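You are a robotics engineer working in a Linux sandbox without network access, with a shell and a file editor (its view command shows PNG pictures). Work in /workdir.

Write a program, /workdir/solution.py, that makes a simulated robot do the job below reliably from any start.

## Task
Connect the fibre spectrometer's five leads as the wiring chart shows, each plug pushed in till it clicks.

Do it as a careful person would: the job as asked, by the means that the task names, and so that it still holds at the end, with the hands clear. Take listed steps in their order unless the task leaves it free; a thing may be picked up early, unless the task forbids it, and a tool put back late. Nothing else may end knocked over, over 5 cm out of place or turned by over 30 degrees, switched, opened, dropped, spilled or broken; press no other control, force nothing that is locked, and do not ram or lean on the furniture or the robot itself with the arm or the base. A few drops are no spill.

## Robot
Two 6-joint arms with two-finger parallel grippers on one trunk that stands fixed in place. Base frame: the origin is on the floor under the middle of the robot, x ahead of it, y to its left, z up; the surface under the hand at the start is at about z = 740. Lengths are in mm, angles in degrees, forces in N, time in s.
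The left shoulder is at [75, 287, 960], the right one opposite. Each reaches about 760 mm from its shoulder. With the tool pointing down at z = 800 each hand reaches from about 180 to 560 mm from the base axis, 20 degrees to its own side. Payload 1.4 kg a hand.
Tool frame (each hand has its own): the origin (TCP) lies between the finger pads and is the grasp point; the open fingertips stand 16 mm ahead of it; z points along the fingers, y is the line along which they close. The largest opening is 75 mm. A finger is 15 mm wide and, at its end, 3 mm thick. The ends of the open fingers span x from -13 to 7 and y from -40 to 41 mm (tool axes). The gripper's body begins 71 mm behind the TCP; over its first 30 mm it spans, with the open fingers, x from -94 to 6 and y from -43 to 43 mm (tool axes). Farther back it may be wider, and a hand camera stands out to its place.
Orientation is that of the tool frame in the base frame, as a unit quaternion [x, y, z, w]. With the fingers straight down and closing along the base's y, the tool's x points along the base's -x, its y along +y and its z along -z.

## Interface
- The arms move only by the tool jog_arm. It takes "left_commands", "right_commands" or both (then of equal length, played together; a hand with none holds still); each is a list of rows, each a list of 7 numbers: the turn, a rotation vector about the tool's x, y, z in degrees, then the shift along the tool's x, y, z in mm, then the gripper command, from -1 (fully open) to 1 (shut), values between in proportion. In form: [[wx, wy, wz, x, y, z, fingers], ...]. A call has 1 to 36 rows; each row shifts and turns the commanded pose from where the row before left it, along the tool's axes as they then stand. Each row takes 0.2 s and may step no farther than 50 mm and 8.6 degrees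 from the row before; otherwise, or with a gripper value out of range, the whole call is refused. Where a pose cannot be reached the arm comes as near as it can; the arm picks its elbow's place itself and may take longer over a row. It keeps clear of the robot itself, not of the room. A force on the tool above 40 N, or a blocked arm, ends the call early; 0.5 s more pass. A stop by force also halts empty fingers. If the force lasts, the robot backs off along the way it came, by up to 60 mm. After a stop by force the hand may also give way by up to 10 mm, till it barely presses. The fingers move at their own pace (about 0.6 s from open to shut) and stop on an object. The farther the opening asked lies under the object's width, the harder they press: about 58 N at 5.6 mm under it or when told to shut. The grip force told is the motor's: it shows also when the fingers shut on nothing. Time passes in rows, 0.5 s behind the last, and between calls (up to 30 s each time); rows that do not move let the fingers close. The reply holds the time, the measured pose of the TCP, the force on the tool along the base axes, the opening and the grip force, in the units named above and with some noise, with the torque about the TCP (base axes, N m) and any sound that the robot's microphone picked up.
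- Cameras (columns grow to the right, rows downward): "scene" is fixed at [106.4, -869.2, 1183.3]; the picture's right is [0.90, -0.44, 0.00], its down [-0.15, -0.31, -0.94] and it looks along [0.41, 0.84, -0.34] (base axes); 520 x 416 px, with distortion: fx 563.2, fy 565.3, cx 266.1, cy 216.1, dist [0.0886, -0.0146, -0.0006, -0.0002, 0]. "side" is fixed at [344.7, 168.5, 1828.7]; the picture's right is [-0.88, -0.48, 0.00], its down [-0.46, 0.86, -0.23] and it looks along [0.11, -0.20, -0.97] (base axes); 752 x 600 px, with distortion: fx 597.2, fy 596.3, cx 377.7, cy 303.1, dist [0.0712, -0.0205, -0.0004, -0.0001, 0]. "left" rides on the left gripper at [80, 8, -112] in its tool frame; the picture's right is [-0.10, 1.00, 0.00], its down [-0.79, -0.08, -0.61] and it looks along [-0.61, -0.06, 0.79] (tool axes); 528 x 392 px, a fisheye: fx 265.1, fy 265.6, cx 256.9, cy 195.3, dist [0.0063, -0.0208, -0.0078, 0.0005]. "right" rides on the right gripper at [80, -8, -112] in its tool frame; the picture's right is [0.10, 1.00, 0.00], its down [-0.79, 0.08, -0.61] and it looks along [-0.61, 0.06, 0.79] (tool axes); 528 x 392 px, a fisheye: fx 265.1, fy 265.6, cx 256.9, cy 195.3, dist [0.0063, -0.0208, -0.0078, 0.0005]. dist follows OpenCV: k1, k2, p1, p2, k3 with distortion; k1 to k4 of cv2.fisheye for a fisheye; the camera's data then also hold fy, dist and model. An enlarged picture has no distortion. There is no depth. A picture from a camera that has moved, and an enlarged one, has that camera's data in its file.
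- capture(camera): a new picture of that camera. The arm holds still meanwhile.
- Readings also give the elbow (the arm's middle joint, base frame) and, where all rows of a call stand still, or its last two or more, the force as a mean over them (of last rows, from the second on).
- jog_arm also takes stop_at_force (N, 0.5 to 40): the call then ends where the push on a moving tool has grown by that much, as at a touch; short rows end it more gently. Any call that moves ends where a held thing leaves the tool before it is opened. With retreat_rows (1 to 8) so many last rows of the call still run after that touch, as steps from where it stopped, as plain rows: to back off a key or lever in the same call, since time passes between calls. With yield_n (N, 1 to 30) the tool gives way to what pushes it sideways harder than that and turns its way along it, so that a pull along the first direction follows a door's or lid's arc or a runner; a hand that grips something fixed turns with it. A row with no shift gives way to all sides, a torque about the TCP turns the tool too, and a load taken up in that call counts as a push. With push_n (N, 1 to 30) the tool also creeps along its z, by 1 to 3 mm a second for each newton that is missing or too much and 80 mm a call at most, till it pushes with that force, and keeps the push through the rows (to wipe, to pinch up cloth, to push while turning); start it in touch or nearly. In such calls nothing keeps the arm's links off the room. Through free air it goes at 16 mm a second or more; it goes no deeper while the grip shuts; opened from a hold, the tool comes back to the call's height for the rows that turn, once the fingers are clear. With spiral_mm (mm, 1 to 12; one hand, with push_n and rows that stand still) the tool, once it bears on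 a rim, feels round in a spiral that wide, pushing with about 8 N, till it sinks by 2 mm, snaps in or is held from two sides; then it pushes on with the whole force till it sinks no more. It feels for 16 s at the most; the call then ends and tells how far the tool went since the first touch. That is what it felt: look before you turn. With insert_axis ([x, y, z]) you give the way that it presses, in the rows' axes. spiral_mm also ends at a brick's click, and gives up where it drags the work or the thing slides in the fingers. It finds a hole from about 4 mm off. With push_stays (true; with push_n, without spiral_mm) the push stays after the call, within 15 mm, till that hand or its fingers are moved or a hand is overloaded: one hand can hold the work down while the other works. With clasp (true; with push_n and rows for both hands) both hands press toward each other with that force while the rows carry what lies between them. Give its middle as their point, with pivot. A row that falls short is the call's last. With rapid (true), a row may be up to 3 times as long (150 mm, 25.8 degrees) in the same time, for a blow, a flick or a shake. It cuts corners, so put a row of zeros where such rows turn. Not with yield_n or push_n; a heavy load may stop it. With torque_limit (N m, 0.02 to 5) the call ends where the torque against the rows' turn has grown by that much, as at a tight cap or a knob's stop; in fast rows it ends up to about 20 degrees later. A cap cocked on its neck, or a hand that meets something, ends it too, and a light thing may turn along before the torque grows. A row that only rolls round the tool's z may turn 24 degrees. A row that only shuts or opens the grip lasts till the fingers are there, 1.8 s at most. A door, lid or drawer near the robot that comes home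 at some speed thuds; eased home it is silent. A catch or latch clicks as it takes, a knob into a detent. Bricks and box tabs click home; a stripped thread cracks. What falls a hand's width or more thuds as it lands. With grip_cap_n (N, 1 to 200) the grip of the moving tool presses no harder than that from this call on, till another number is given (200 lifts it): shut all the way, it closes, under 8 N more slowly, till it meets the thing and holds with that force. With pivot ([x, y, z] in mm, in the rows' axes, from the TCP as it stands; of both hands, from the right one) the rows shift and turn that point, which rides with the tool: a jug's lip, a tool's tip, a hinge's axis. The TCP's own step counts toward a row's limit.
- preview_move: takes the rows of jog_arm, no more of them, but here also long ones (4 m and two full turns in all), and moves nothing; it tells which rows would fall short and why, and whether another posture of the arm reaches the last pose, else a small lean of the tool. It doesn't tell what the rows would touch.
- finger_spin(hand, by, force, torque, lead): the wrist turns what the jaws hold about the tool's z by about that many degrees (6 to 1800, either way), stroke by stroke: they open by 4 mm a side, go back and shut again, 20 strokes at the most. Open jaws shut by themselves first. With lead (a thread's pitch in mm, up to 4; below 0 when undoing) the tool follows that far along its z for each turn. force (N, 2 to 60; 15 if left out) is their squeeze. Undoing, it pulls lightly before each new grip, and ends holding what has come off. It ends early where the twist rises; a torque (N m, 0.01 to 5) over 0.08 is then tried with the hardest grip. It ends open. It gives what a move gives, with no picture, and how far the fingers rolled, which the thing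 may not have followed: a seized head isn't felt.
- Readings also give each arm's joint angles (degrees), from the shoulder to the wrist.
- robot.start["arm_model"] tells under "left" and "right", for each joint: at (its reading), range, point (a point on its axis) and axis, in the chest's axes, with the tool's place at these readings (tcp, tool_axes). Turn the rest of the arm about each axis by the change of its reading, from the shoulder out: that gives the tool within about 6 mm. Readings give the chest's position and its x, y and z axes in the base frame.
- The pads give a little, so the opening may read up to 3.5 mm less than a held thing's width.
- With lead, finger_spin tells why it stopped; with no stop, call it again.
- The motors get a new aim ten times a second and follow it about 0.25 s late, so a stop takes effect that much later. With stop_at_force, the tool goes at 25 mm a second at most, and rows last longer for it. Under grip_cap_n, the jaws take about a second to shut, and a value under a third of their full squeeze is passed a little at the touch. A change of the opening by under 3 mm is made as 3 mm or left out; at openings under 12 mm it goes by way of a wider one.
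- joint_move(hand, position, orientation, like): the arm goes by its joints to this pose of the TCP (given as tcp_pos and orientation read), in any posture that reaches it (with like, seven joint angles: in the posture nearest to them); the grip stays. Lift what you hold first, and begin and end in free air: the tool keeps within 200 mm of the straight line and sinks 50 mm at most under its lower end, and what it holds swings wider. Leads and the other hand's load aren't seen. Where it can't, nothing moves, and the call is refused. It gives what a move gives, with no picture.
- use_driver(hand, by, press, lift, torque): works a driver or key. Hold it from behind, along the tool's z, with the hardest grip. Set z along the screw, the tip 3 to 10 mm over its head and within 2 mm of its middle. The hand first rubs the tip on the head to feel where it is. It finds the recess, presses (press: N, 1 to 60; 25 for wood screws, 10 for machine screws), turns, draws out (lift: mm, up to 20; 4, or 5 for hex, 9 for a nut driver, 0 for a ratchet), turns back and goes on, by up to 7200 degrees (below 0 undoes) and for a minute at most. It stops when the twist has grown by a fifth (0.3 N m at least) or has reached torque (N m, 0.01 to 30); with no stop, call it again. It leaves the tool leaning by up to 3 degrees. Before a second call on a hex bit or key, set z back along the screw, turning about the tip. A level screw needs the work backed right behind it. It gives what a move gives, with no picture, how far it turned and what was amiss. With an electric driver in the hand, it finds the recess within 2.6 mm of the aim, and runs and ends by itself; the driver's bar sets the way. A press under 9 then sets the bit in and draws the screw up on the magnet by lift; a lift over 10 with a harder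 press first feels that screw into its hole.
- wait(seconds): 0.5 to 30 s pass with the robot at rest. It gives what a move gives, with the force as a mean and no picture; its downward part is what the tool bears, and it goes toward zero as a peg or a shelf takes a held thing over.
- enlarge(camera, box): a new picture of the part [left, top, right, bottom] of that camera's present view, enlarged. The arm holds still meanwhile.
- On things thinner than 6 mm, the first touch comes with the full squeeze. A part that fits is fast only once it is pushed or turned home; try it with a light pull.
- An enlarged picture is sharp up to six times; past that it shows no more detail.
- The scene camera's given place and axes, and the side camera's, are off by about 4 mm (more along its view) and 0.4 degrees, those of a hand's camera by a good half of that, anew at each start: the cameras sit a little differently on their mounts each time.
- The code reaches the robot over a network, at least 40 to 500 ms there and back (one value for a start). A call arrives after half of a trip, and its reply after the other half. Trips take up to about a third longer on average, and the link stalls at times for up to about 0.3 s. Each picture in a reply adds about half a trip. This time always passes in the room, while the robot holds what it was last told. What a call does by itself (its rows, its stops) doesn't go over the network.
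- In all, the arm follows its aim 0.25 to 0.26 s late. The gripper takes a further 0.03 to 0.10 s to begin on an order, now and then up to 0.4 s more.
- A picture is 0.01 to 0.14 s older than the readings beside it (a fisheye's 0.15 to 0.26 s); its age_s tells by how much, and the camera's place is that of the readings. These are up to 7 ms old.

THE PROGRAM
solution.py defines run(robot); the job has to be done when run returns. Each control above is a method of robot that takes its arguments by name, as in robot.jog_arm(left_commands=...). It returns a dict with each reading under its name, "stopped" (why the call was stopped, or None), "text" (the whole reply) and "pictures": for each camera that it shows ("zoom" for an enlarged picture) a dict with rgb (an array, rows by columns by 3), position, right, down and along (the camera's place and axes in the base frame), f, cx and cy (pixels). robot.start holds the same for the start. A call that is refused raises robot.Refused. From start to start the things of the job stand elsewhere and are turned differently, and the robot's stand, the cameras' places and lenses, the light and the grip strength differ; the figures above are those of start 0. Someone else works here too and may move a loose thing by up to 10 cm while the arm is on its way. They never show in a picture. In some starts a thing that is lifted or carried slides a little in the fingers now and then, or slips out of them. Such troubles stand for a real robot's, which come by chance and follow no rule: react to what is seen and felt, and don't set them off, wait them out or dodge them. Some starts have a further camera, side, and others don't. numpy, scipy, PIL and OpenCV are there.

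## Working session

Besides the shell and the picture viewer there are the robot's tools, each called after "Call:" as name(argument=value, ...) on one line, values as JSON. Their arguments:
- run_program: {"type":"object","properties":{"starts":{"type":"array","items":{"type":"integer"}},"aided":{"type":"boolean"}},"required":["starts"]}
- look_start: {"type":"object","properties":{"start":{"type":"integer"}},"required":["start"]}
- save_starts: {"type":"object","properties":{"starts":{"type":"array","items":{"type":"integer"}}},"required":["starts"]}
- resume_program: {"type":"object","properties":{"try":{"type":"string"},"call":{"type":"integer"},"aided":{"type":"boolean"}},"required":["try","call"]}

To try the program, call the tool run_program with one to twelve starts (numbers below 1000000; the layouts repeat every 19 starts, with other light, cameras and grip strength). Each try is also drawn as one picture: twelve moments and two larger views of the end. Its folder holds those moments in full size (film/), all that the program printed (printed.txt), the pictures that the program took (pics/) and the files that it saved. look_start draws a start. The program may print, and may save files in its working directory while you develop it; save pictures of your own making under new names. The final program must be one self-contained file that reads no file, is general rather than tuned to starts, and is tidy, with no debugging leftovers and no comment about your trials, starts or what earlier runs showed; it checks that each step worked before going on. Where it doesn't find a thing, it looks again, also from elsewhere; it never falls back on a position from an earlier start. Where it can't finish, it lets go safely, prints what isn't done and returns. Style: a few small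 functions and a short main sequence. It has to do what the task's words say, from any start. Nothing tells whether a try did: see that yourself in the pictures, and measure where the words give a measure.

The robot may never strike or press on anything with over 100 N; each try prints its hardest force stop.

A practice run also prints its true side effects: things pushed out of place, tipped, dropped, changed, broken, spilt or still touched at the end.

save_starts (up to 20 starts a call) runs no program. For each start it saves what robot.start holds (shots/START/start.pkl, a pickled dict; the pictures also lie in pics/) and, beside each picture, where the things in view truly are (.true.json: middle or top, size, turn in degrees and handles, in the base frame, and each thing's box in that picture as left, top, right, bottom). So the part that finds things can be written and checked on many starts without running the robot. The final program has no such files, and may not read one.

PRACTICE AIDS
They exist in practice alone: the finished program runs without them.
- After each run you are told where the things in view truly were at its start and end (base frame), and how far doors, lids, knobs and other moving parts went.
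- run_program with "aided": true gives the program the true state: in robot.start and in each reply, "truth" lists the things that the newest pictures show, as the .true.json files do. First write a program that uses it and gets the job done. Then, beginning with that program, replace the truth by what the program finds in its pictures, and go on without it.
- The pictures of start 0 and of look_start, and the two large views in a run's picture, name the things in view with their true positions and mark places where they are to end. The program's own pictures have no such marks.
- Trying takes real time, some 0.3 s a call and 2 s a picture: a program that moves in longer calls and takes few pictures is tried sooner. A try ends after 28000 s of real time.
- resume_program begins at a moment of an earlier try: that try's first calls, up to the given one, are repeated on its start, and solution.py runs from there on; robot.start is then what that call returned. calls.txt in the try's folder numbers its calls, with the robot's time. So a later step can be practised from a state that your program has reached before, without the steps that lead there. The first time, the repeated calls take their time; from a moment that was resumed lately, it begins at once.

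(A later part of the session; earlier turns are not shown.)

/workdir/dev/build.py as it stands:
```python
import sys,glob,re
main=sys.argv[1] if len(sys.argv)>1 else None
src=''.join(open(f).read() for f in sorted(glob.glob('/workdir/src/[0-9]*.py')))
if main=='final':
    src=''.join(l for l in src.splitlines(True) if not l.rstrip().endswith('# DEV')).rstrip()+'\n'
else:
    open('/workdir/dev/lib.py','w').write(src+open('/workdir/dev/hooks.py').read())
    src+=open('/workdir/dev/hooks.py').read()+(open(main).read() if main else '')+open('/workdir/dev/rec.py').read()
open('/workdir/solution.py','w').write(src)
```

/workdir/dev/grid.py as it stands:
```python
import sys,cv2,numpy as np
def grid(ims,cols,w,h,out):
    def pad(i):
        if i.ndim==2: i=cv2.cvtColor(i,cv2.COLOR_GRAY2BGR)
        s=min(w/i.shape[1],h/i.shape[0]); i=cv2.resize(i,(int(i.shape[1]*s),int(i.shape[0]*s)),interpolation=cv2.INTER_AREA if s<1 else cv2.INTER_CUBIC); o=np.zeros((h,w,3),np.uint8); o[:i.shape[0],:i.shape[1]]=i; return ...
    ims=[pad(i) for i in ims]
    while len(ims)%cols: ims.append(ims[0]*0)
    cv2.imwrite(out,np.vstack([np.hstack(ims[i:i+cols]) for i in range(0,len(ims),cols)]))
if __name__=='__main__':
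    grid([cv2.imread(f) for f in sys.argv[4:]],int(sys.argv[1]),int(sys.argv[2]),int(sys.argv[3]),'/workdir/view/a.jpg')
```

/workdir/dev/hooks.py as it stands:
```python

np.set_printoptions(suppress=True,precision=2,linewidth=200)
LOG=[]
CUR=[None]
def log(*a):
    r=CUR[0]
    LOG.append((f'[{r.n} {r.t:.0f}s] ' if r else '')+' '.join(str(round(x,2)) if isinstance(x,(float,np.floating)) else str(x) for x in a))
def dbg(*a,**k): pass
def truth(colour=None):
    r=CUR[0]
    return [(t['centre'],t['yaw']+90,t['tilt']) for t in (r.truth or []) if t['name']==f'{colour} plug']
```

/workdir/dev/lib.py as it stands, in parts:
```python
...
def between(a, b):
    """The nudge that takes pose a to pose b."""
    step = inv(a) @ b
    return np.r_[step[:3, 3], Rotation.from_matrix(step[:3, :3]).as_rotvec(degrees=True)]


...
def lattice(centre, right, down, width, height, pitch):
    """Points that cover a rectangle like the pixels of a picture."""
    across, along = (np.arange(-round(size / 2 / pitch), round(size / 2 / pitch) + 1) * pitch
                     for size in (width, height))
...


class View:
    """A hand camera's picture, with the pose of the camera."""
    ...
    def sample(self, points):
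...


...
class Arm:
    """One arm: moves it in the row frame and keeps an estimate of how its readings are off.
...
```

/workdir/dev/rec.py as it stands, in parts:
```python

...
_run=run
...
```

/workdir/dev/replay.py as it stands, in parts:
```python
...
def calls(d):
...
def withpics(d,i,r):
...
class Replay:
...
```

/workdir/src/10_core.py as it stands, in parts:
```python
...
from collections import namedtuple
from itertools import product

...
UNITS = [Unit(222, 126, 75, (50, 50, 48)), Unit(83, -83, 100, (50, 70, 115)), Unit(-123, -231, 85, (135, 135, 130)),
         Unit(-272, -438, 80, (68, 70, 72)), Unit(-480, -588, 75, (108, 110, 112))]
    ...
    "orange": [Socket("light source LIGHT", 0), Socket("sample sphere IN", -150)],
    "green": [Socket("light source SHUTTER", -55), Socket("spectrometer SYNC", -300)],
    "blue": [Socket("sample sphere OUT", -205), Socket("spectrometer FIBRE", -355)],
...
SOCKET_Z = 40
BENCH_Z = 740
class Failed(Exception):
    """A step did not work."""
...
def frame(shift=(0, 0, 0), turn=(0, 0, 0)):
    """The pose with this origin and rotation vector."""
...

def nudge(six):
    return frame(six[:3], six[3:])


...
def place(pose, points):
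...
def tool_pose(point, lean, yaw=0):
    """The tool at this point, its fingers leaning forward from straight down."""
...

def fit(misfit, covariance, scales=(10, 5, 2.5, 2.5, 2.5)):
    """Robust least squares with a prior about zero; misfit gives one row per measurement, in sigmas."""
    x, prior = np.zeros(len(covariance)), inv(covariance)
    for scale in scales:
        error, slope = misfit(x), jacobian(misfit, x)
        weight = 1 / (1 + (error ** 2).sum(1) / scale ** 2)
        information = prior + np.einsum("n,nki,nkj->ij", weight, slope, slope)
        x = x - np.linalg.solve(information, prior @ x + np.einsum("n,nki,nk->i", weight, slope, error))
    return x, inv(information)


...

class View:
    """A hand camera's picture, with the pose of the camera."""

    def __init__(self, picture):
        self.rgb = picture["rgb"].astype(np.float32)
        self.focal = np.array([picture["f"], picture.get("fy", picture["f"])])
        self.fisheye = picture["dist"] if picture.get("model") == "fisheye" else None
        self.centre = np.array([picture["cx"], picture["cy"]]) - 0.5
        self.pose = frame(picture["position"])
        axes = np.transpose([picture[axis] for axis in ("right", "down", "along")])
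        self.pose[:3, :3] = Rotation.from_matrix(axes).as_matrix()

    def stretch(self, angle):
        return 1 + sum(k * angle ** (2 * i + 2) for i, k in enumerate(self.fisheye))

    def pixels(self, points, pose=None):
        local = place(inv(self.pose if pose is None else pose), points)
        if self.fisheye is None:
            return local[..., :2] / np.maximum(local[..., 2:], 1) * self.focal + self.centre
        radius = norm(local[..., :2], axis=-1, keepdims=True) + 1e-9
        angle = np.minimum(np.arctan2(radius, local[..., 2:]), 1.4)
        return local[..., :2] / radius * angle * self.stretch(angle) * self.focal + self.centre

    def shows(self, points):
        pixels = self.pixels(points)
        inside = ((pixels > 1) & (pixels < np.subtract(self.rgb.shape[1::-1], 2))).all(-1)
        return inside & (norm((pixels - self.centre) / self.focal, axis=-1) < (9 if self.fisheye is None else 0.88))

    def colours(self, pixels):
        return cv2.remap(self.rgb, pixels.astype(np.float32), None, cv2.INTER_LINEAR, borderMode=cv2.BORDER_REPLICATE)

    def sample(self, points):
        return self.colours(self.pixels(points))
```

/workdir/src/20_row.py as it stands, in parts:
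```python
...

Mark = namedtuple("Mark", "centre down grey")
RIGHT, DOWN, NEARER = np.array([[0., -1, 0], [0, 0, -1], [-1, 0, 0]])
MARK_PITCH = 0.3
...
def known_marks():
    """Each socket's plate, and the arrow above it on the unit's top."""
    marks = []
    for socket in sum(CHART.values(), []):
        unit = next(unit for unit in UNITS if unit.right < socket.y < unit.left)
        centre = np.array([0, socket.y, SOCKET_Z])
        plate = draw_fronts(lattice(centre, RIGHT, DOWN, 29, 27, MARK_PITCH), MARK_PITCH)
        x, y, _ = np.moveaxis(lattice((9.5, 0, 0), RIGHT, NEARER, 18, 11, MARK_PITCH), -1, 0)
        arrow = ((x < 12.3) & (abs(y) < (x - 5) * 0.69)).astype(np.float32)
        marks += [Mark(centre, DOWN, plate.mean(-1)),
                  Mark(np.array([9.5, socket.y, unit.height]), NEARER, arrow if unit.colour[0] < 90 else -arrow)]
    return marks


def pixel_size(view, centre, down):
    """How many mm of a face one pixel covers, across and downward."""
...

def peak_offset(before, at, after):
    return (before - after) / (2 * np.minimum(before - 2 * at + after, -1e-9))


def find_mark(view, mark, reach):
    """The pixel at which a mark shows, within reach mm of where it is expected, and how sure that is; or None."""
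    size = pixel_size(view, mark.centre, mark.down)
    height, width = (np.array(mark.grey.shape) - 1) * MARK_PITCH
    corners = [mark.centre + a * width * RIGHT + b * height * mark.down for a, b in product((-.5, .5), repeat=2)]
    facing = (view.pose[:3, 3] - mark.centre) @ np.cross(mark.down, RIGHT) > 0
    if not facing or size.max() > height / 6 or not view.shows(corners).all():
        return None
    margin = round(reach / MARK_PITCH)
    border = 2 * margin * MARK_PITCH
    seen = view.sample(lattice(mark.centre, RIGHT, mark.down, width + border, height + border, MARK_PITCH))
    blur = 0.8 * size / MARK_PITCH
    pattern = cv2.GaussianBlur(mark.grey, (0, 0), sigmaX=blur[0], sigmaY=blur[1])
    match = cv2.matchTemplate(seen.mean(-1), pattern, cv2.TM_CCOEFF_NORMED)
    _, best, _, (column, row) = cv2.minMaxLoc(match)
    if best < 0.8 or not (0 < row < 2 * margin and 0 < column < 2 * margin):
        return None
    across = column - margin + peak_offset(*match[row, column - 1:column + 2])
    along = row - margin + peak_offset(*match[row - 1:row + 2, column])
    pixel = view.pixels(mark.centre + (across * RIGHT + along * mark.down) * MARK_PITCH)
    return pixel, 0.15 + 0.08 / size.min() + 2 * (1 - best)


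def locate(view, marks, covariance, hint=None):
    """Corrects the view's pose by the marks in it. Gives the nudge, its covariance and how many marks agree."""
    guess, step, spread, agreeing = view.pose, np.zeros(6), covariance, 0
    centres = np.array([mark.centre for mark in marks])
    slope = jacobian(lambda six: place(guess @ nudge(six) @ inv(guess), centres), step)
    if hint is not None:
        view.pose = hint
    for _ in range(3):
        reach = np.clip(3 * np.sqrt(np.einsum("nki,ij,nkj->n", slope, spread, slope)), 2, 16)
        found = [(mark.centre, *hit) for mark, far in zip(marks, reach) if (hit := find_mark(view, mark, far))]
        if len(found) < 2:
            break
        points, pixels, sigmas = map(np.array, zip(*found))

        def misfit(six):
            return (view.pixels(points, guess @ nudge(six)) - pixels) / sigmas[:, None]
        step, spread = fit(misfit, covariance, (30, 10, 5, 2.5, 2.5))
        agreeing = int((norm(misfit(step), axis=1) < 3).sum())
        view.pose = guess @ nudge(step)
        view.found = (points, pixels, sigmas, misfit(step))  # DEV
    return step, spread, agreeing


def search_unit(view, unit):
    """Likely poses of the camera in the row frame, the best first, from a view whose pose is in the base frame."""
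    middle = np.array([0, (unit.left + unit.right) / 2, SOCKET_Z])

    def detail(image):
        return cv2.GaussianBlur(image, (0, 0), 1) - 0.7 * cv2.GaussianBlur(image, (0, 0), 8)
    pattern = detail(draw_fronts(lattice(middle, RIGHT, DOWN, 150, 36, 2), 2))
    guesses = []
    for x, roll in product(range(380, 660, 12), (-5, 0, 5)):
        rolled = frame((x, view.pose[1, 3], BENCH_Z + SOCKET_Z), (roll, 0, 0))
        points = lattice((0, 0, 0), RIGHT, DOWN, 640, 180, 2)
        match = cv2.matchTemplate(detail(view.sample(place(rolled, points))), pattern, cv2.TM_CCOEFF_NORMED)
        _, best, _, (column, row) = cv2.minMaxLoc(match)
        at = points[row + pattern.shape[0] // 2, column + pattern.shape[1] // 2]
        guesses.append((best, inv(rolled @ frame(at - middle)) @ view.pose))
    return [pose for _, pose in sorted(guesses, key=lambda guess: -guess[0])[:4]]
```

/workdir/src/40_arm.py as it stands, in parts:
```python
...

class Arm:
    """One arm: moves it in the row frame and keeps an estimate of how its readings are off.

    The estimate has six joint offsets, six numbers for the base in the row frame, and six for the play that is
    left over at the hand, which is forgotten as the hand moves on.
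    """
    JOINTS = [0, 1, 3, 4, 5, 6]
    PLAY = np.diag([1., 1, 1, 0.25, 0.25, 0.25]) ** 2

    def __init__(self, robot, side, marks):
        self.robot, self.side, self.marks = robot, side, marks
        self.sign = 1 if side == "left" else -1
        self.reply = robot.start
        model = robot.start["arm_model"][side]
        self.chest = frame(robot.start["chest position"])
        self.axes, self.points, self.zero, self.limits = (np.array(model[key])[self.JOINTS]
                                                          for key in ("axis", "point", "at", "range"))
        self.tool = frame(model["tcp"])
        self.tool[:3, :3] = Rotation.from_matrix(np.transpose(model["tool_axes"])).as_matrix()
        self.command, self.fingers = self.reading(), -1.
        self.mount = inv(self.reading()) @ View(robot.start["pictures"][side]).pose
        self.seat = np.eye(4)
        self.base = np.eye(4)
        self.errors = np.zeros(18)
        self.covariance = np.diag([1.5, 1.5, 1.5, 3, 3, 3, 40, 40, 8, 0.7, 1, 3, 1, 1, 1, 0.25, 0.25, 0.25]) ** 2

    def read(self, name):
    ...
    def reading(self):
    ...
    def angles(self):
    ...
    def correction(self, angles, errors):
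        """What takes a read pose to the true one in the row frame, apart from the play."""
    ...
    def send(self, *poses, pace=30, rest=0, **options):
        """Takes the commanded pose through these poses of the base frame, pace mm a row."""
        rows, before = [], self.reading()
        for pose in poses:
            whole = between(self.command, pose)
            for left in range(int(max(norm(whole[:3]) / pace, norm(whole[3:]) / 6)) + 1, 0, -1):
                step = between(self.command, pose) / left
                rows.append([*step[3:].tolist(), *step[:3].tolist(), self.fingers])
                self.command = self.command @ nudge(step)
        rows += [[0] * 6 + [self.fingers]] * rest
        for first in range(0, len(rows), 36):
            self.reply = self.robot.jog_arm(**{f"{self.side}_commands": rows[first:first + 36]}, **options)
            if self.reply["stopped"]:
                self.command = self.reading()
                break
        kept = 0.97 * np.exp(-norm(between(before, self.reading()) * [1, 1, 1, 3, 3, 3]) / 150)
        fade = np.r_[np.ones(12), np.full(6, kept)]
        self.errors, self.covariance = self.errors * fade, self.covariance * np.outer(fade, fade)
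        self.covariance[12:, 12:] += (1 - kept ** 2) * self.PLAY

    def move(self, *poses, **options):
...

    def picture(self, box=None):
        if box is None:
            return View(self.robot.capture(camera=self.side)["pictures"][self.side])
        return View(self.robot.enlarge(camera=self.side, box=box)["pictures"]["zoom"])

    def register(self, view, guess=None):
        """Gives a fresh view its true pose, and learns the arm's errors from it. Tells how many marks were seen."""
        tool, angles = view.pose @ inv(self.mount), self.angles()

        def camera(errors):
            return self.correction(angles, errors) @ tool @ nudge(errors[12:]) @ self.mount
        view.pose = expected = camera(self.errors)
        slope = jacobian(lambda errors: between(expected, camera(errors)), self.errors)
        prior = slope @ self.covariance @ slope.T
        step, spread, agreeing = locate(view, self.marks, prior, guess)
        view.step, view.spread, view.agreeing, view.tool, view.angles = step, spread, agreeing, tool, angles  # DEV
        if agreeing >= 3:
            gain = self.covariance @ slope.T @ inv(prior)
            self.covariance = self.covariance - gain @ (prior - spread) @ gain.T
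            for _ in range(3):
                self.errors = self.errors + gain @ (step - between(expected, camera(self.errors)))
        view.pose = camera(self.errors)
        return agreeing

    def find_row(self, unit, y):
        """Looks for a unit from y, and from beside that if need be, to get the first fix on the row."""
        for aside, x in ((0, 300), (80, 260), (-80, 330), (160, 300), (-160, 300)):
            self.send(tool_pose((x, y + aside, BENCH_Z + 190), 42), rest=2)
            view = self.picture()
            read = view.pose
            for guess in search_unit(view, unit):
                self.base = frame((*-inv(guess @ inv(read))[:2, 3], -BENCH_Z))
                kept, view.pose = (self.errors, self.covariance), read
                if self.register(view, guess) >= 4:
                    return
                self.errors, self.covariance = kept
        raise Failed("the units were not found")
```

View /workdir/view/a.jpg

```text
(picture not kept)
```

```bash
cd /workdir && ls src dev runs && cat > dev/tips.py <<'E'
from replay import *
from lib import *
from grid import grid
import glob
ims=[]
for d in sorted(glob.glob('/workdir/runs/005_*'))[:4]:
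    c=calls(d)
    for i,(n,k,r) in enumerate(c):
        if n=='enlarge' and k['box']==[167,80,347,260]:
            side=k['camera']; rb=Replay(d); a=Arm(rb,side,[])
            v=View(withpics(d,i,r)['pictures']['zoom']); v.pose=a.mount
            print(side,a.mount[:3,3],between(np.eye(4),a.mount)[3:],c[i-1][2][side+'_finger_gap'])
            dn=np.array([-.85,0,-.53])
            for y in (-37.6,37.6):
                im=v.sample(lattice((5,y,16),np.array([0,1.,0]),dn,20,20,.1)); im=np.clip(im*1.8,0,255).astype(np.uint8)[...,::-1].copy()
                im[100,::10]=im[::10,100]=(0,0,255); ims.append(im)
grid(ims,8,201,201,'/workdir/view/a.png')
E
cd dev && python3 tips.py
```

```text
dev:
ba.pkl
ba.py
base.py
build.py
cal1.py
cam.py
col.py
errfit.py
grid.py
grip.py
hooks.py
lib.py
m2.py
mont.py
mosaic.py
ortho.py
rec.py
replay.py
rough.py
tr.py
x_survey.py

runs:
002_start0
003_start0
004_start0
005_start0
005_start10
005_start15
005_start3

src:
10_core.py
20_row.py
40_arm.py
left [  79.69    7.99 -112.13] [-28.43 -31.4   91.8 ] 75.2
right [  79.24   -6.62 -112.36] [-30.57 -27.71  81.16] 75.2
left [  79.67    7.24 -112.02] [-28.44 -31.37  91.75] 75.0
right [  79.93   -8.82 -112.32] [-30.5  -27.69  81.01] 75.0
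left [  79.86    8.06 -111.86] [-28.44 -31.43  91.78] 75.1
right [  80.14   -7.11 -112.4 ] [-30.57 -27.78  81.15] 75.1
left [  79.76    7.73 -111.77] [-28.39 -31.33  91.71] 75.0
right [  81.32   -7.41 -111.22] [-30.5  -27.66  81.17] 75.0
```

View /workdir/view/a.png

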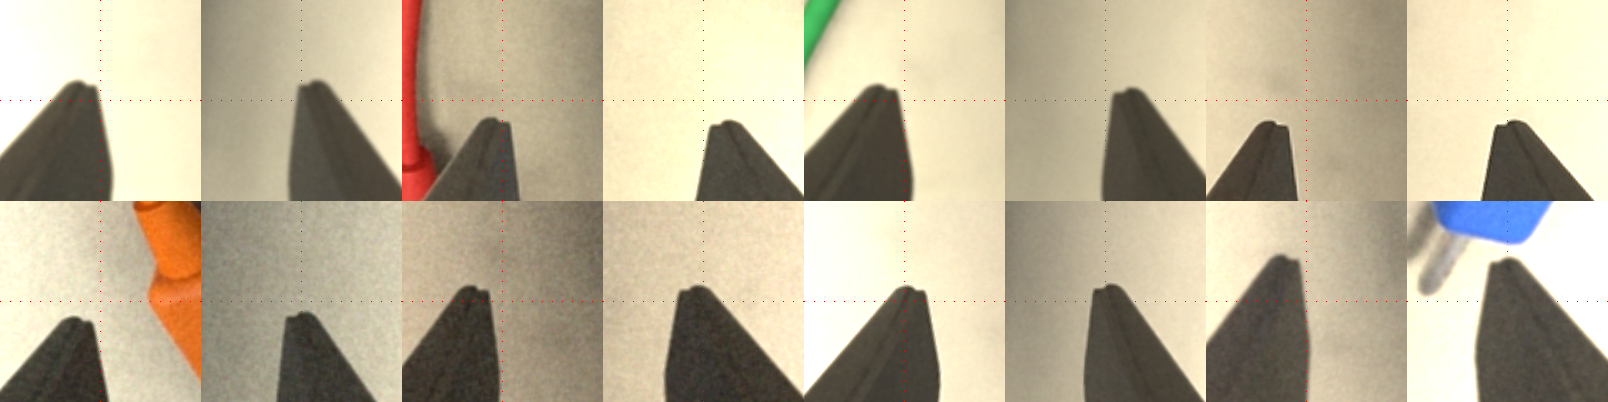

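```bash
cd /workdir/src && python3 - <<'E'
s=open('10_core.py').read()
s=s.replace('"spectrometer SYNC", -300','"spectrometer SYNC", -299.2')
a=s.index('class View:')
s=s[:a]+'''class View:
    """A hand camera's picture, with the pose of the camera and the arm's readings at the time."""

    def __init__(self, picture, tool=None, angles=None, white=1):
        self.rgb = picture["rgb"].astype(np.float32)
        self.tool, self.angles, self.white = tool, angles, white
        self.focal = np.array([picture["f"], picture.get("fy", picture["f"])])
        self.fisheye = picture["dist"] if picture.get("model") == "fisheye" else None
        self.centre = np.array([picture["cx"], picture["cy"]]) - (0 if self.fisheye is None else 0.5)
        self.pose = from_axes(picture["position"], [picture[axis] for axis in ("right", "down", "along")])

    def pixels(self, points, pose=None):
        local = place(inv(self.pose if pose is None else pose), points)
        if self.fisheye is None:
            return local[..., :2] / np.maximum(local[..., 2:], 1) * self.focal + self.centre
        radius = norm(local[..., :2], axis=-1, keepdims=True) + 1e-9
        angle = np.minimum(np.arctan2(radius, local[..., 2:]), 1.4)
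        bent = angle + sum(k * angle ** (2 * i + 3) for i, k in enumerate(self.fisheye))
        return local[..., :2] / radius * bent * self.focal + self.centre

    def scale(self, point):
        """Pixels to the mm at this point."""
        return self.focal[0] / norm(point - self.pose[:3, 3])

    def shows(self, points):
        pixels = self.pixels(points)
        inside = ((pixels > 1) & (pixels < np.subtract(self.rgb.shape[1::-1], 2))).all(-1)
        return inside & (norm((pixels - self.centre) / self.focal, axis=-1) < (9 if self.fisheye is None else 0.88))

    def sample(self, points):
        return lookup(self.rgb, self.pixels(points))


'''
s=s.replace('''def nudge(six):''','''def from_axes(origin, axes):
    return frame(origin, Rotation.from_matrix(np.transpose(axes)).as_rotvec(degrees=True))


def nudge(six):''')
s=s.replace('''class View:''','''def lookup(image, pixels):
    return cv2.remap(image, pixels.astype(np.float32), None, cv2.INTER_LINEAR, borderMode=cv2.BORDER_REPLICATE)


def peak_offset(before, at, after):
    return (before - after) / (2 * np.minimum(before - 2 * at + after, -1e-9))


def best_match(image, pattern):
    """How well a pattern matches, and where: in pixels to the right of and below the middle of the image."""
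    match = cv2.matchTemplate(image, pattern, cv2.TM_CCOEFF_NORMED)
    _, best, _, (column, row) = cv2.minMaxLoc(match)
    if not (0 < row < match.shape[0] - 1 and 0 < column < match.shape[1] - 1):
        return 0, 0, 0
    return (best, column + peak_offset(*match[row, column - 1:column + 2]) - match.shape[1] // 2,
            row + peak_offset(*match[row - 1:row + 2, column]) - match.shape[0] // 2)


class View:''')
open('10_core.py','w').write(s)

s=open('20_row.py').read()
a=s.index('def peak_offset'); b=s.index('def find_mark')
s=s[:a]+s[b:]
s=s.replace('"centre down grey")','"centre down grey blur")').replace('plate.mean(-1)),','plate.mean(-1), 0),').replace('else -arrow)]','else -arrow, 0)]')
a=s.index('    margin = round(reach'); b=s.index('    pixel = view.pixels(mark.centre')
s=s[:a]+'''    seen = view.sample(lattice(mark.centre, RIGHT, mark.down, width + 2 * reach, height + 2 * reach, MARK_PITCH))
    blur = 0.8 * np.sqrt(np.maximum(size ** 2 - mark.blur ** 2, 0.01)) / MARK_PITCH
    best, across, along = best_match(seen.mean(-1), cv2.GaussianBlur(mark.grey, (0, 0), blur[0], sigmaY=blur[1]))
    if best < 0.8:
        return None
'''+s[b:]
s=s.replace('''        found = [(mark.centre, *hit) for mark, far in zip(marks, reach) if (hit := find_mark(view, mark, far))]''','''        found = [(mark.centre, *hit) for mark, far in zip(marks, reach) if (hit := find_mark(view, mark, far))]''')
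s=s.replace('''def locate(''','''def learn_lettering(view, marks):
    """Adds patches of the lettering in a registered view to the marks; they stay in sight when plugs hide plates."""
    for unit, z in product(UNITS, (16, 62)):
        for y in np.arange(unit.right + 13, unit.left - 12, 11):
            centre = np.array([0., y, z])
            points = lattice(centre, RIGHT, DOWN, 16, 13, MARK_PITCH)
            if view.shows(points).all() and all(norm(mark.centre - centre) > 1 for mark in marks):
                grey = view.sample(points).mean(-1)
                borders = np.r_[grey[:3], grey[-3:]]
                if grey.std() > max(0.12 * grey.mean(), 3 * borders.std()):
                    marks.append(Mark(centre, DOWN, grey, pixel_size(view, centre, DOWN)))


def locate(''')
a=s.index('        points = lattice((0, 0, 0), RIGHT, DOWN, 640'); b=s.index('    return [pose for _, pose')
s=s[:a]+'''        seen = view.sample(place(rolled, lattice((0, 0, 0), RIGHT, DOWN, 640, 180, 2)))
        best, across, along = best_match(detail(seen), pattern)
        guesses.append((best, inv(rolled @ frame(2 * (across * RIGHT + along * DOWN) - middle)) @ view.pose))
'''+s[b:]
open('20_row.py','w').write(s)

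s=open('40_arm.py').read()
s=s.replace('''        self.tool = frame(model["tcp"])
        self.tool[:3, :3] = Rotation.from_matrix(np.transpose(model["tool_axes"])).as_matrix()
''','''        self.tool = from_axes(model["tcp"], model["tool_axes"])
''')
s=s.replace('''        self.mount = inv(self.reading()) @ View(robot.start["pictures"][side]).pose
''','''        self.lens = View(robot.start["pictures"][side])
        self.mount = inv(self.reading()) @ self.lens.pose
        self.white = np.ones(3, np.float32)
''')
a=s.index('    def picture(self'); b=s.index('        def camera(errors)')
s=s[:a]+'''    def picture(self, point=None, half=0):
        """A new view: the whole picture, or an enlargement of half pixels around a point of the tool frame."""
        if point is None:
            picture = self.robot.capture(camera=self.side)["pictures"][self.side]
        else:
            size = np.array(self.lens.rgb.shape[1::-1])
            middle = np.clip(self.lens.pixels(place(self.seat, point), self.mount), half, size - half)
            box = [int(edge) for edge in (*(middle - half), *(middle + half))]
            picture = self.robot.enlarge(camera=self.side, box=box)["pictures"]["zoom"]
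        view = View(picture, self.reading(), self.angles(), self.white)
        view.pose = inv(self.seat) @ self.mount
        return view

    def look(self, point=None, half=0):
        """A new view, registered in the row frame; an enlarged one is centred on a point of that frame."""
        view = self.picture(None if point is None else place(inv(self.pose()), point), half)
        self.register(view)
        return view

    def register(self, view, guess=None):
        """Gives a view its true pose, and learns the arm's errors from it. Tells how many marks were seen."""
'''+s[b:]
s=s.replace("self.correction(angles, errors) @ tool @","self.correction(view.angles, errors) @ view.tool @")
s=s.replace("view.step, view.spread, view.agreeing, view.tool, view.angles = step, spread, agreeing, tool, angles  # DEV","view.step, view.spread, view.agreeing = step, spread, agreeing  # DEV")
s=s.replace('''        kept = 0.97 * np.exp(-norm(between(before, self.reading()) * [1, 1, 1, 3, 3, 3]) / 150)
        fade =''','''        self.forget(0.97 * np.exp(-norm(between(before, self.reading()) * [1, 1, 1, 3, 3, 3]) / 150))

    def forget(self, kept):
        fade =''')
s=s.replace("        self.covariance = np.diag([1.5, 1.5, 1.5, 3, 3, 3, 40, 40, 8, 0.7, 1, 3, 1, 1, 1, 0.25, 0.25, 0.25]) ** 2","        self.covariance = self.DOUBT")
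s=s.replace("    PLAY = np.diag([1., 1, 1, 0.25, 0.25, 0.25]) ** 2","    DOUBT = np.diag([1.5, 1.5, 1.5, 3, 3, 3, 40, 40, 8, 0.7, 1, 3, 1, 1, 1, 0.25, 0.25, 0.25]) ** 2").replace("self.PLAY","self.DOUBT[12:, 12:]")
s=s.replace("self.send(tool_pose((x, y + aside, BENCH_Z + 190), 42), rest=2)","self.send(tool_pose((x, y + aside, BENCH_Z + 210), 38), rest=2)").replace("((0, 300), (80, 260), (-80, 330), (160, 300), (-160, 300))","((0, 370), (80, 330), (-80, 400), (160, 350), (-160, 350))")
s=s.rstrip()+'''

    def relearn(self, views):
        """Works the errors out afresh from these views, starting from the present estimate."""
        self.covariance = self.DOUBT
        for view in views:
            self.forget(0)
            self.register(view)

    def find_fingertips(self):
        """Measures how the open fingers sit before the camera. Tells whether both tips were seen."""
        view, tips = self.picture(FINGERTIP, 85), []
        sight = FINGERTIP - view.pose[:3, 3]
        right, down = np.array([0., 1, 0]), np.array([-sight[2], 0, sight[0]]) / norm(sight)
        for sign in (-1, 1):
            tip = FINGERTIP + right * sign * self.read("finger_gap") / 2
            out, low, _ = np.moveaxis(lattice((0, 0, 0), sign * np.eye(3)[0], np.eye(3)[1], 12, 12, 0.15), -1, 0)
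            finger = (low > -0.25) & (out > -0.17 * low) & (out < 2.7 + 0.8 * low)
            best, across, along = best_match(view.sample(lattice(tip, right, down, 26, 26, 0.15)).mean(-1),
                                             cv2.GaussianBlur(-finger.astype(np.float32), (0, 0), 1))
            log('tip', best, across * .15, along * .15)  # DEV
            if best < 0.85:
                return False
            tips.append(tip + 0.15 * (across * right + along * down) - view.pose[:3, 3])
        middle = view.pose[:3, 3] + np.mean(tips, 0) * self.read("finger_gap") / norm(tips[1] - tips[0])
        self.seat = self.seat @ frame(middle - FINGERTIP)
        return True


'''
s=s.replace('class Arm:','FINGERTIP = np.array([5., 0, 16])  # midway between the tips\' lower corners, in the tool frame\n\n\nclass Arm:')
open('40_arm.py','w').write(s)
E
cat > 30_plug.py <<'E'
# ---------------------------------------------------------------- finding plugs

# A plug's frame has its origin in the middle of the body's front face, with x along the metal nose.
Shape = namedtuple("Shape", "width height length corner boot boot_thick boot_thin nose hue")
PLUGS = {
    "black": Shape(13, 13, 26, 2, 12, 4.8, 3, 10, None),
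    "orange": Shape(13, 13, 26, 2, 12, 4.8, 3, 14, 40),
    "green": Shape(17, 13, 26, 2, 12, 4.8, 3, 13, 148),
    "blue": Shape(13, 13, 26, 2, 12, 4.8, 3, 14, 218),
    "red": Shape(17, 13, 26, 2, 12, 4.8, 3, 9, 0),
}


def likeness(view, colour):
    """For each pixel, how much it looks like a lead of this colour."""
    red, green, blue = cv2.split(np.log(cv2.GaussianBlur(view.rgb, (0, 0), 0.7) / view.white + 6))
    chroma = red - (green + blue) / 2 + 0.866j * (green - blue)
    if PLUGS[colour].hue is None:
        return (5.6 - np.maximum(np.maximum(red, green), blue)) * np.clip(2.2 - 4 * abs(chroma), 0, 1)
    off = abs(np.angle(chroma * np.exp(-1j * np.radians(PLUGS[colour].hue)), deg=True))
    return (abs(chroma) * np.clip((24 if PLUGS[colour].hue < 90 else 38) / 10 - off / 10, 0, 1)).astype(np.float32)


@cache
def surfaces(shape):
    """Points on the plug's body, on its boot, and around the first bit of its cable."""
    turn, rise = np.meshgrid(np.radians(np.arange(0, 91, 15)), np.radians(np.arange(0, 91, 15)))
    octant = np.stack([np.cos(turn) * np.cos(rise), np.sin(turn) * np.cos(rise), np.sin(rise)], -1).reshape(-1, 3)
    corner = np.array([shape.length, shape.width, shape.height]) / 2 + shape.corner * (octant - 1)
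    body = np.concatenate([corner * signs for signs in product((-1, 1), repeat=3)]) - (shape.length / 2, 0, 0)
    around = np.radians(np.arange(0, 360, 10))

    def ring(back, radius):
        return np.stack([np.full(36, -shape.length - back), radius * np.cos(around), radius * np.sin(around)], -1)
    return (body, np.r_[ring(0, shape.boot_thick), ring(shape.boot, shape.boot_thin)],
            np.r_[ring(shape.boot, 2.6), ring(shape.boot + 25, 5)])


def outline(view, shape, pose, spacing=1.):
    """Points of the plug's frame that lie on its silhouette, and the outward directions there in the picture."""
    parts = surfaces(shape)
    pixels = [view.pixels(place(pose, part)).astype(np.float32) for part in parts]
    hulls = [cv2.convexHull(part, returnPoints=False).ravel() for part in pixels]
    points, normals, scale = [], [], view.scale(pose[:3, 3])
    for i in (0, 1):
        ring = np.r_[hulls[i], hulls[i][0]]
        sides = np.diff(pixels[i][ring], axis=0)
        run = np.r_[0, np.cumsum(norm(sides, axis=1))]
        for at in np.interp(np.arange(0, run[-1] - 1e-3, spacing * scale), run, np.arange(len(run))):
            k, part = int(at), at % 1
            pixel = (pixels[i][ring[k]] + part * sides[k]).tolist()
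            if all(cv2.pointPolygonTest(pixels[j][hulls[j]], pixel, True) < -0.4 * scale for j in (1 - i, 2)):
                points.append(parts[i][ring[k]] * (1 - part) + parts[i][ring[k + 1]] * part)
                normals.append(np.array([sides[k][1], -sides[k][0]]) / norm(sides[k]))
    return np.array(points), np.array(normals)


def search_plug(view, like, shape, poses, shifts):
    """The best of these poses, each tried with all these shifts: how much of its outline shows, and the pose."""
    results = []
    for pose in poses:
        points, normals = outline(view, shape, pose, 1.5)
        pixels = view.pixels(place(pose, points) + shifts[:, None])
        normals = normals * max(1.3 * view.scale(pose[:3, 3]), 1.8)
        scores = np.clip((lookup(like, pixels - normals) - lookup(like, pixels + normals)) / 0.45, -1, 1).mean(1)
        results.append((scores.max(), frame(shifts[scores.argmax()]) @ pose))
    return max(results, key=lambda result: result[0])


def find_edges(view, like, pixels, normals, reach):
    """How far along each normal the plug's edge lies, in pixels, and whether there is a clear one."""
    steps = np.arange(-int(reach) - 3, int(reach) + 4)
    lines = pixels[:, None] + steps[None, :, None] * normals[:, None]
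    beside = normals[:, None, ::-1] * (1, -1)
    colours, kind = (np.mean([lookup(image, lines + k * beside) for k in range(-2, 3)], 0) for image in (view.rgb, like))
    change = norm(ndimage.gaussian_filter1d(colours, 1, axis=1, order=1), axis=-1)
    drop = np.clip(kind[:, :-6] - kind[:, 6:], 0, 0.6)
    before, at, after = change[:, 2:-4], change[:, 3:-3], change[:, 4:-2]
    merit = np.sqrt(at) * drop * (at >= before) * (at > after) * (drop > 0.1) * (at > 1.5)
    best = np.arange(len(pixels)), merit.argmax(1)
    return steps[3:-3][best[1]] + peak_offset(before[best], at[best], after[best]), merit[best] > 0


def refine_plug(view, like, shape, pose, expected, doubt):
    """Fits the plug's outline to the picture. Gives its pose, and the share of the outline that agrees."""
    share = 0
    for reach in (1.6, 0.8, 0.5):
        points, normals = outline(view, shape, pose, 0.7)
        pixels, scale = view.pixels(place(pose, points)), view.scale(pose[:3, 3])
        distance, clear = find_edges(view, like, pixels, normals, max(reach * scale, 2))
        if clear.sum() < 10:
            return pose, 0
        edges, sigma, start = pixels + distance[:, None] * normals, 0.5 + 0.04 * scale, between(expected, pose)

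        def misfit(six):
            off = (view.pixels(place(expected @ nudge(six), points)) - edges) * normals
            return off[clear].sum(1, keepdims=True) / sigma
        six, _ = fit(misfit, np.diag(np.square(doubt)), (4 * reach, 1.5, 1.5), start)
        pose, share = expected @ nudge(six), (abs(misfit(six)) < 2).sum() / len(points)
    dbg('plug', view, shape, pose, edges[clear], normals[clear], misfit(six), share)  # DEV
    return pose, share


def spread_over(first, second, reach, pitch):
    return lattice((0, 0, 0), first, second, 2 * reach, 2 * reach, pitch).reshape(-1, 3)


def plug_on_bench(view, colour, near, reach=12, turns=range(-24, 25, 8)):
    """The pose of the plug that lies near this pose, and the share of its outline that agrees."""
    like, shape, results = likeness(view, colour), PLUGS[colour], []
    middle, yaw = place(near, (-shape.length / 2, 0, 0)), heading(near)
    for roll, height in {0: shape.height, 90 * (shape.width > shape.height + 1): shape.width}.items():
        poses = [frame((*middle[:2], height / 2), (0, 0, yaw + turn)) @ frame((shape.length / 2, 0, 0), (roll, 0, 0))
                 for turn in turns]
        _, pose = search_plug(view, like, shape, poses, spread_over(NEARER, RIGHT, reach, 1.2))
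        results.append(refine_plug(view, like, shape, pose, pose, (5, 5, 0.5, 3, 2, 10)))
    return max(results, key=lambda result: result[1])


def heading(pose):
    return np.degrees(np.arctan2(pose[1, 0], pose[0, 0]))


E
python3 - <<'E'
s=open('/workdir/src/10_core.py').read()
s=s.replace("from itertools import product","from functools import cache\nfrom itertools import product")
s=s.replace("def fit(misfit, covariance, scales=(10, 5, 2.5, 2.5, 2.5)):","def fit(misfit, covariance, scales, start=0):").replace("x, prior = np.zeros(len(covariance)), inv","x, prior = np.zeros(len(covariance)) + start, inv")
open('/workdir/src/10_core.py','w').write(s)
E
cat > 50_survey.py <<'E'
def park(arm):
    arm.send(tool_pose((300, arm.sign * 480, BENCH_Z + 230), 25))


def calibrate(arm, unit, y):
    """Finds the row, learns the arm's errors and the lettering on this side, and measures the fingers' place."""
    arm.find_row(unit, y)
    middle, views, lettered = (unit.left + unit.right) / 2, [], []
    for x, out, z, lean, yaw in ((-45, -60, 170, 25, 0), (-45, 130, 170, 25, 10), (-95, 170, 110, 42, 0),
                                 (-95, 45, 110, 42, 0), (-95, -45, 110, 42, 0), (-95, -175, 110, 42, 0),
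                                 (-160, -60, 70, 40, 25), (-160, 90, 70, 40, -25)):
        arm.move(tool_pose((x, middle + arm.sign * out, z), lean, arm.sign * yaw), rest=2)
        views.append(arm.look())
        if lean > 40:
            lettered.append(arm.look((0, middle + arm.sign * out, SOCKET_Z), 75))
    arm.relearn(lettered + views)
    for view in lettered:
        if locate(view, arm.marks[:20], Arm.DOUBT[12:, 12:] / 4)[2] >= 2:
            learn_lettering(view, arm.marks)
    for out in (300, 200, 100, 0, -100):
        arm.move(tool_pose((-190, middle + arm.sign * out, 190), 0), rest=2)
        if arm.find_fingertips():
            break
    else:
        raise Failed(f"the {arm.side} fingertips were not seen")
    bench = np.concatenate([view.sample(lattice((-30, view.pose[1, 3], 0), RIGHT, NEARER, 200, 40, 4)) for view in views])
    white = np.median(bench, (0, 1))
    arm.white = white / white.mean()


E
cd /workdir && cat > dev/x_shape.py <<'E'
def run(robot):
    marks=known_marks()
    L,R=Arm(robot,'left',marks),Arm(robot,'right',marks)
    T=[t for t in robot.start['truth'] if 'plug' in t['name']]
    park(R)
    for a,unit,cols in ((L,UNITS[1],('black','orange','green')),(R,UNITS[3],('blue','red'))):
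        calibrate(a,unit,180 if a is L else float(inv(L.base)[1,3]-355))
        log(a.side,'base',a.base[:3,3],a.errors,a.seat[:3,3],a.white,len(marks))
        B=a.base@nudge(a.errors[6:12])
        for c in cols:
            t=min([t for t in T if c in t['name']],key=lambda t:abs(t['centre'][0]-430))
            near=frame((*place(B,t['centre'])[:2],6.5),(0,0,t['yaw']+90))@frame((13,0,0))
            for lean,yaw,h in ((15,0,30),(15,60,30),(15,-60,30),(40,-45*a.sign,25),(40,0,25)):
                a.move(tool_pose(place(near,(-13,0,0))+[-15*np.cos(np.radians(yaw)),-15*np.sin(np.radians(yaw)),h+25],lean,yaw),rest=2)
                v=a.look(); z=a.look(place(near,(-15,0,0)),45)
                near,share=plug_on_bench(z,c,near,20)
                log(c,v.agreeing,v.step,between(np.eye(4),near),share)
        park(a)
E
python3 dev/build.py dev/x_shape.py
```

```text
(no output)
```

Call:
run_program(starts=[8], aided=true)

```text
start 8: the program ran to its end; ended at 18 s after 11 calls; force stops 0; side effects: none; picture: runs/006_start8/film.png
truly, at the start (base frame, mm): power lead middle [332.0, 455.0, 743.0]; black plug middle [455.0, 423.0, 746.0], turned -127.0 degrees; black plug middle [397.0, 346.0, 746.0], turned -127.0 degrees; fibre lead middle [266.0, 220.0, 743.0]; orange plug middle [372.0, 295.0, 746.0], turned -77.0 degrees; orange plug middle [394.0, 202.0, 746.0], turned -77.0 degrees; shutter lead middle [324.0, 48.0, 743.0]; green plug middle [439.0, 105.0, 746.0], turned -86.0 degrees; green plug middle [446.0, 9.0, 746.0], turned -86.0 degrees; fibre lead middle [318.0, -106.0, 743.0]; blue plug middle [435.0, -53.0, 746.0], turned -87.0 degrees; blue plug middle [440.0, -149.0, 746.0], turned -87.0 degrees; data lead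 middle [280.0, -310.0, 743.0]; red plug middle [381.0, -234.0, 746.0], turned -76.0 degrees; red plug middle [405.0, -327.0, 746.0], turned -76.0 degrees
truly, at the end (base frame, mm): power lead middle [332.0, 455.0, 743.0]; black plug middle [455.0, 423.0, 746.0], turned -127.0 degrees; black plug middle [397.0, 346.0, 746.0], turned -127.0 degrees; fibre lead middle [266.0, 220.0, 743.0]; orange plug middle [372.0, 295.0, 746.0], turned -77.0 degrees; orange plug middle [394.0, 202.0, 746.0], turned -77.0 degrees; shutter lead middle [324.0, 48.0, 743.0]; green plug middle [439.0, 105.0, 746.0], turned -86.0 degrees; green plug middle [446.0, 9.0, 746.0], turned -86.0 degrees; fibre lead middle [318.0, -106.0, 743.0]; blue plug middle [435.0, -53.0, 746.0], turned -87.0 degrees; blue plug middle [440.0, -149.0, 746.0], turned -87.0 degrees; data lead middle [280.0, -310.0, 743.0]; red plug middle [381.0, -234.0, 746.0], turned -76.0 degrees; red plug middle [405.0, -327.0, 746.0], turned -76.0 degrees; wiring chart middle [766.0, 49.0, 916.0], turned -93.0 degrees
CRASH Traceback (most recent call last):
  File "solution.py", line 643, in run
    try: _run(r)
         ~~~~^^^
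  File "solution.py", line 610, in run
    calibrate(a,unit,180 if a is L else float(inv(L.base)[1,3]-355))
    ~~~~~~~~~^^^^^^^^^^^^^^^^^^^^^^^^^^^^^^^^^^^^^^^^^^^^^^^^^^^^^^^
  File "solution.py", line 569, in calibrate
    arm.find_row(unit, y)
    ~~~~~~~~~~~~^^^^^^^^^
  File "solution.py", line 534, in find_row
    raise Failed("the units were not found")
<run_path>.Failed: the units were not found
```

```bash
cd /workdir && sed 's/  */ /g' runs/006_start8/log.txt
```

```text
[11 18s] Traceback (most recent call last):
 File "solution.py", line 643, in run
 try: _run(r)
 ~~~~^^^
 File "solution.py", line 610, in run
 calibrate(a,unit,180 if a is L else float(inv(L.base)[1,3]-355))
 ~~~~~~~~~^^^^^^^^^^^^^^^^^^^^^^^^^^^^^^^^^^^^^^^^^^^^^^^^^^^^^^^
 File "solution.py", line 569, in calibrate
 arm.find_row(unit, y)
 ~~~~~~~~~~~~^^^^^^^^^
 File "solution.py", line 534, in find_row
 raise Failed("the units were not found")
<run_path>.Failed: the units were not found

[11 18s] real 13.59 cpu 3.05
```

```bash
cd /workdir && sed -i 's/            read = view.pose$/            view.pose = read = view.tool @ self.mount/; s/kept, view.pose = (self.errors, self.covariance), read/kept = self.errors, self.covariance/' src/40_arm.py && python3 dev/build.py dev/x_shape.py
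```

```text
(no output)
```

Call:
run_program(starts=[8], aided=true)

```text
start 8: the program ran to its end; ended at 155 s after 128 calls; force stops 0; side effects: none; picture: runs/007_start8/film.png
truly, at the start (base frame, mm): power lead middle [332.0, 455.0, 743.0]; black plug middle [455.0, 423.0, 746.0], turned -127.0 degrees; black plug middle [397.0, 346.0, 746.0], turned -127.0 degrees; fibre lead middle [266.0, 220.0, 743.0]; orange plug middle [372.0, 295.0, 746.0], turned -77.0 degrees; orange plug middle [394.0, 202.0, 746.0], turned -77.0 degrees; shutter lead middle [324.0, 48.0, 743.0]; green plug middle [439.0, 105.0, 746.0], turned -86.0 degrees; green plug middle [446.0, 9.0, 746.0], turned -86.0 degrees; fibre lead middle [318.0, -106.0, 743.0]; blue plug middle [435.0, -53.0, 746.0], turned -87.0 degrees; blue plug middle [440.0, -149.0, 746.0], turned -87.0 degrees; data lead middle [280.0, -310.0, 743.0]; red plug middle [381.0, -234.0, 746.0], turned -76.0 degrees; red plug middle [405.0, -327.0, 746.0], turned -76.0 degrees
truly, at the end (base frame, mm): power lead middle [332.0, 455.0, 743.0]; black plug middle [455.0, 423.0, 746.0], turned -127.0 degrees; black plug middle [397.0, 346.0, 746.0], turned -127.0 degrees; fibre lead middle [266.0, 220.0, 743.0]; orange plug middle [372.0, 295.0, 746.0], turned -77.0 degrees; orange plug middle [394.0, 202.0, 746.0], turned -77.0 degrees; shutter lead middle [324.0, 48.0, 743.0]; green plug middle [439.0, 105.0, 746.0], turned -86.0 degrees; green plug middle [446.0, 9.0, 746.0], turned -86.0 degrees; fibre lead middle [318.0, -106.0, 743.0]; blue plug middle [435.0, -53.0, 746.0], turned -87.0 degrees; blue plug middle [440.0, -149.0, 746.0], turned -87.0 degrees; data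 lead middle [280.0, -310.0, 743.0]; red plug middle [381.0, -234.0, 746.0], turned -76.0 degrees; red plug middle [405.0, -327.0, 746.0], turned -76.0 degrees
```

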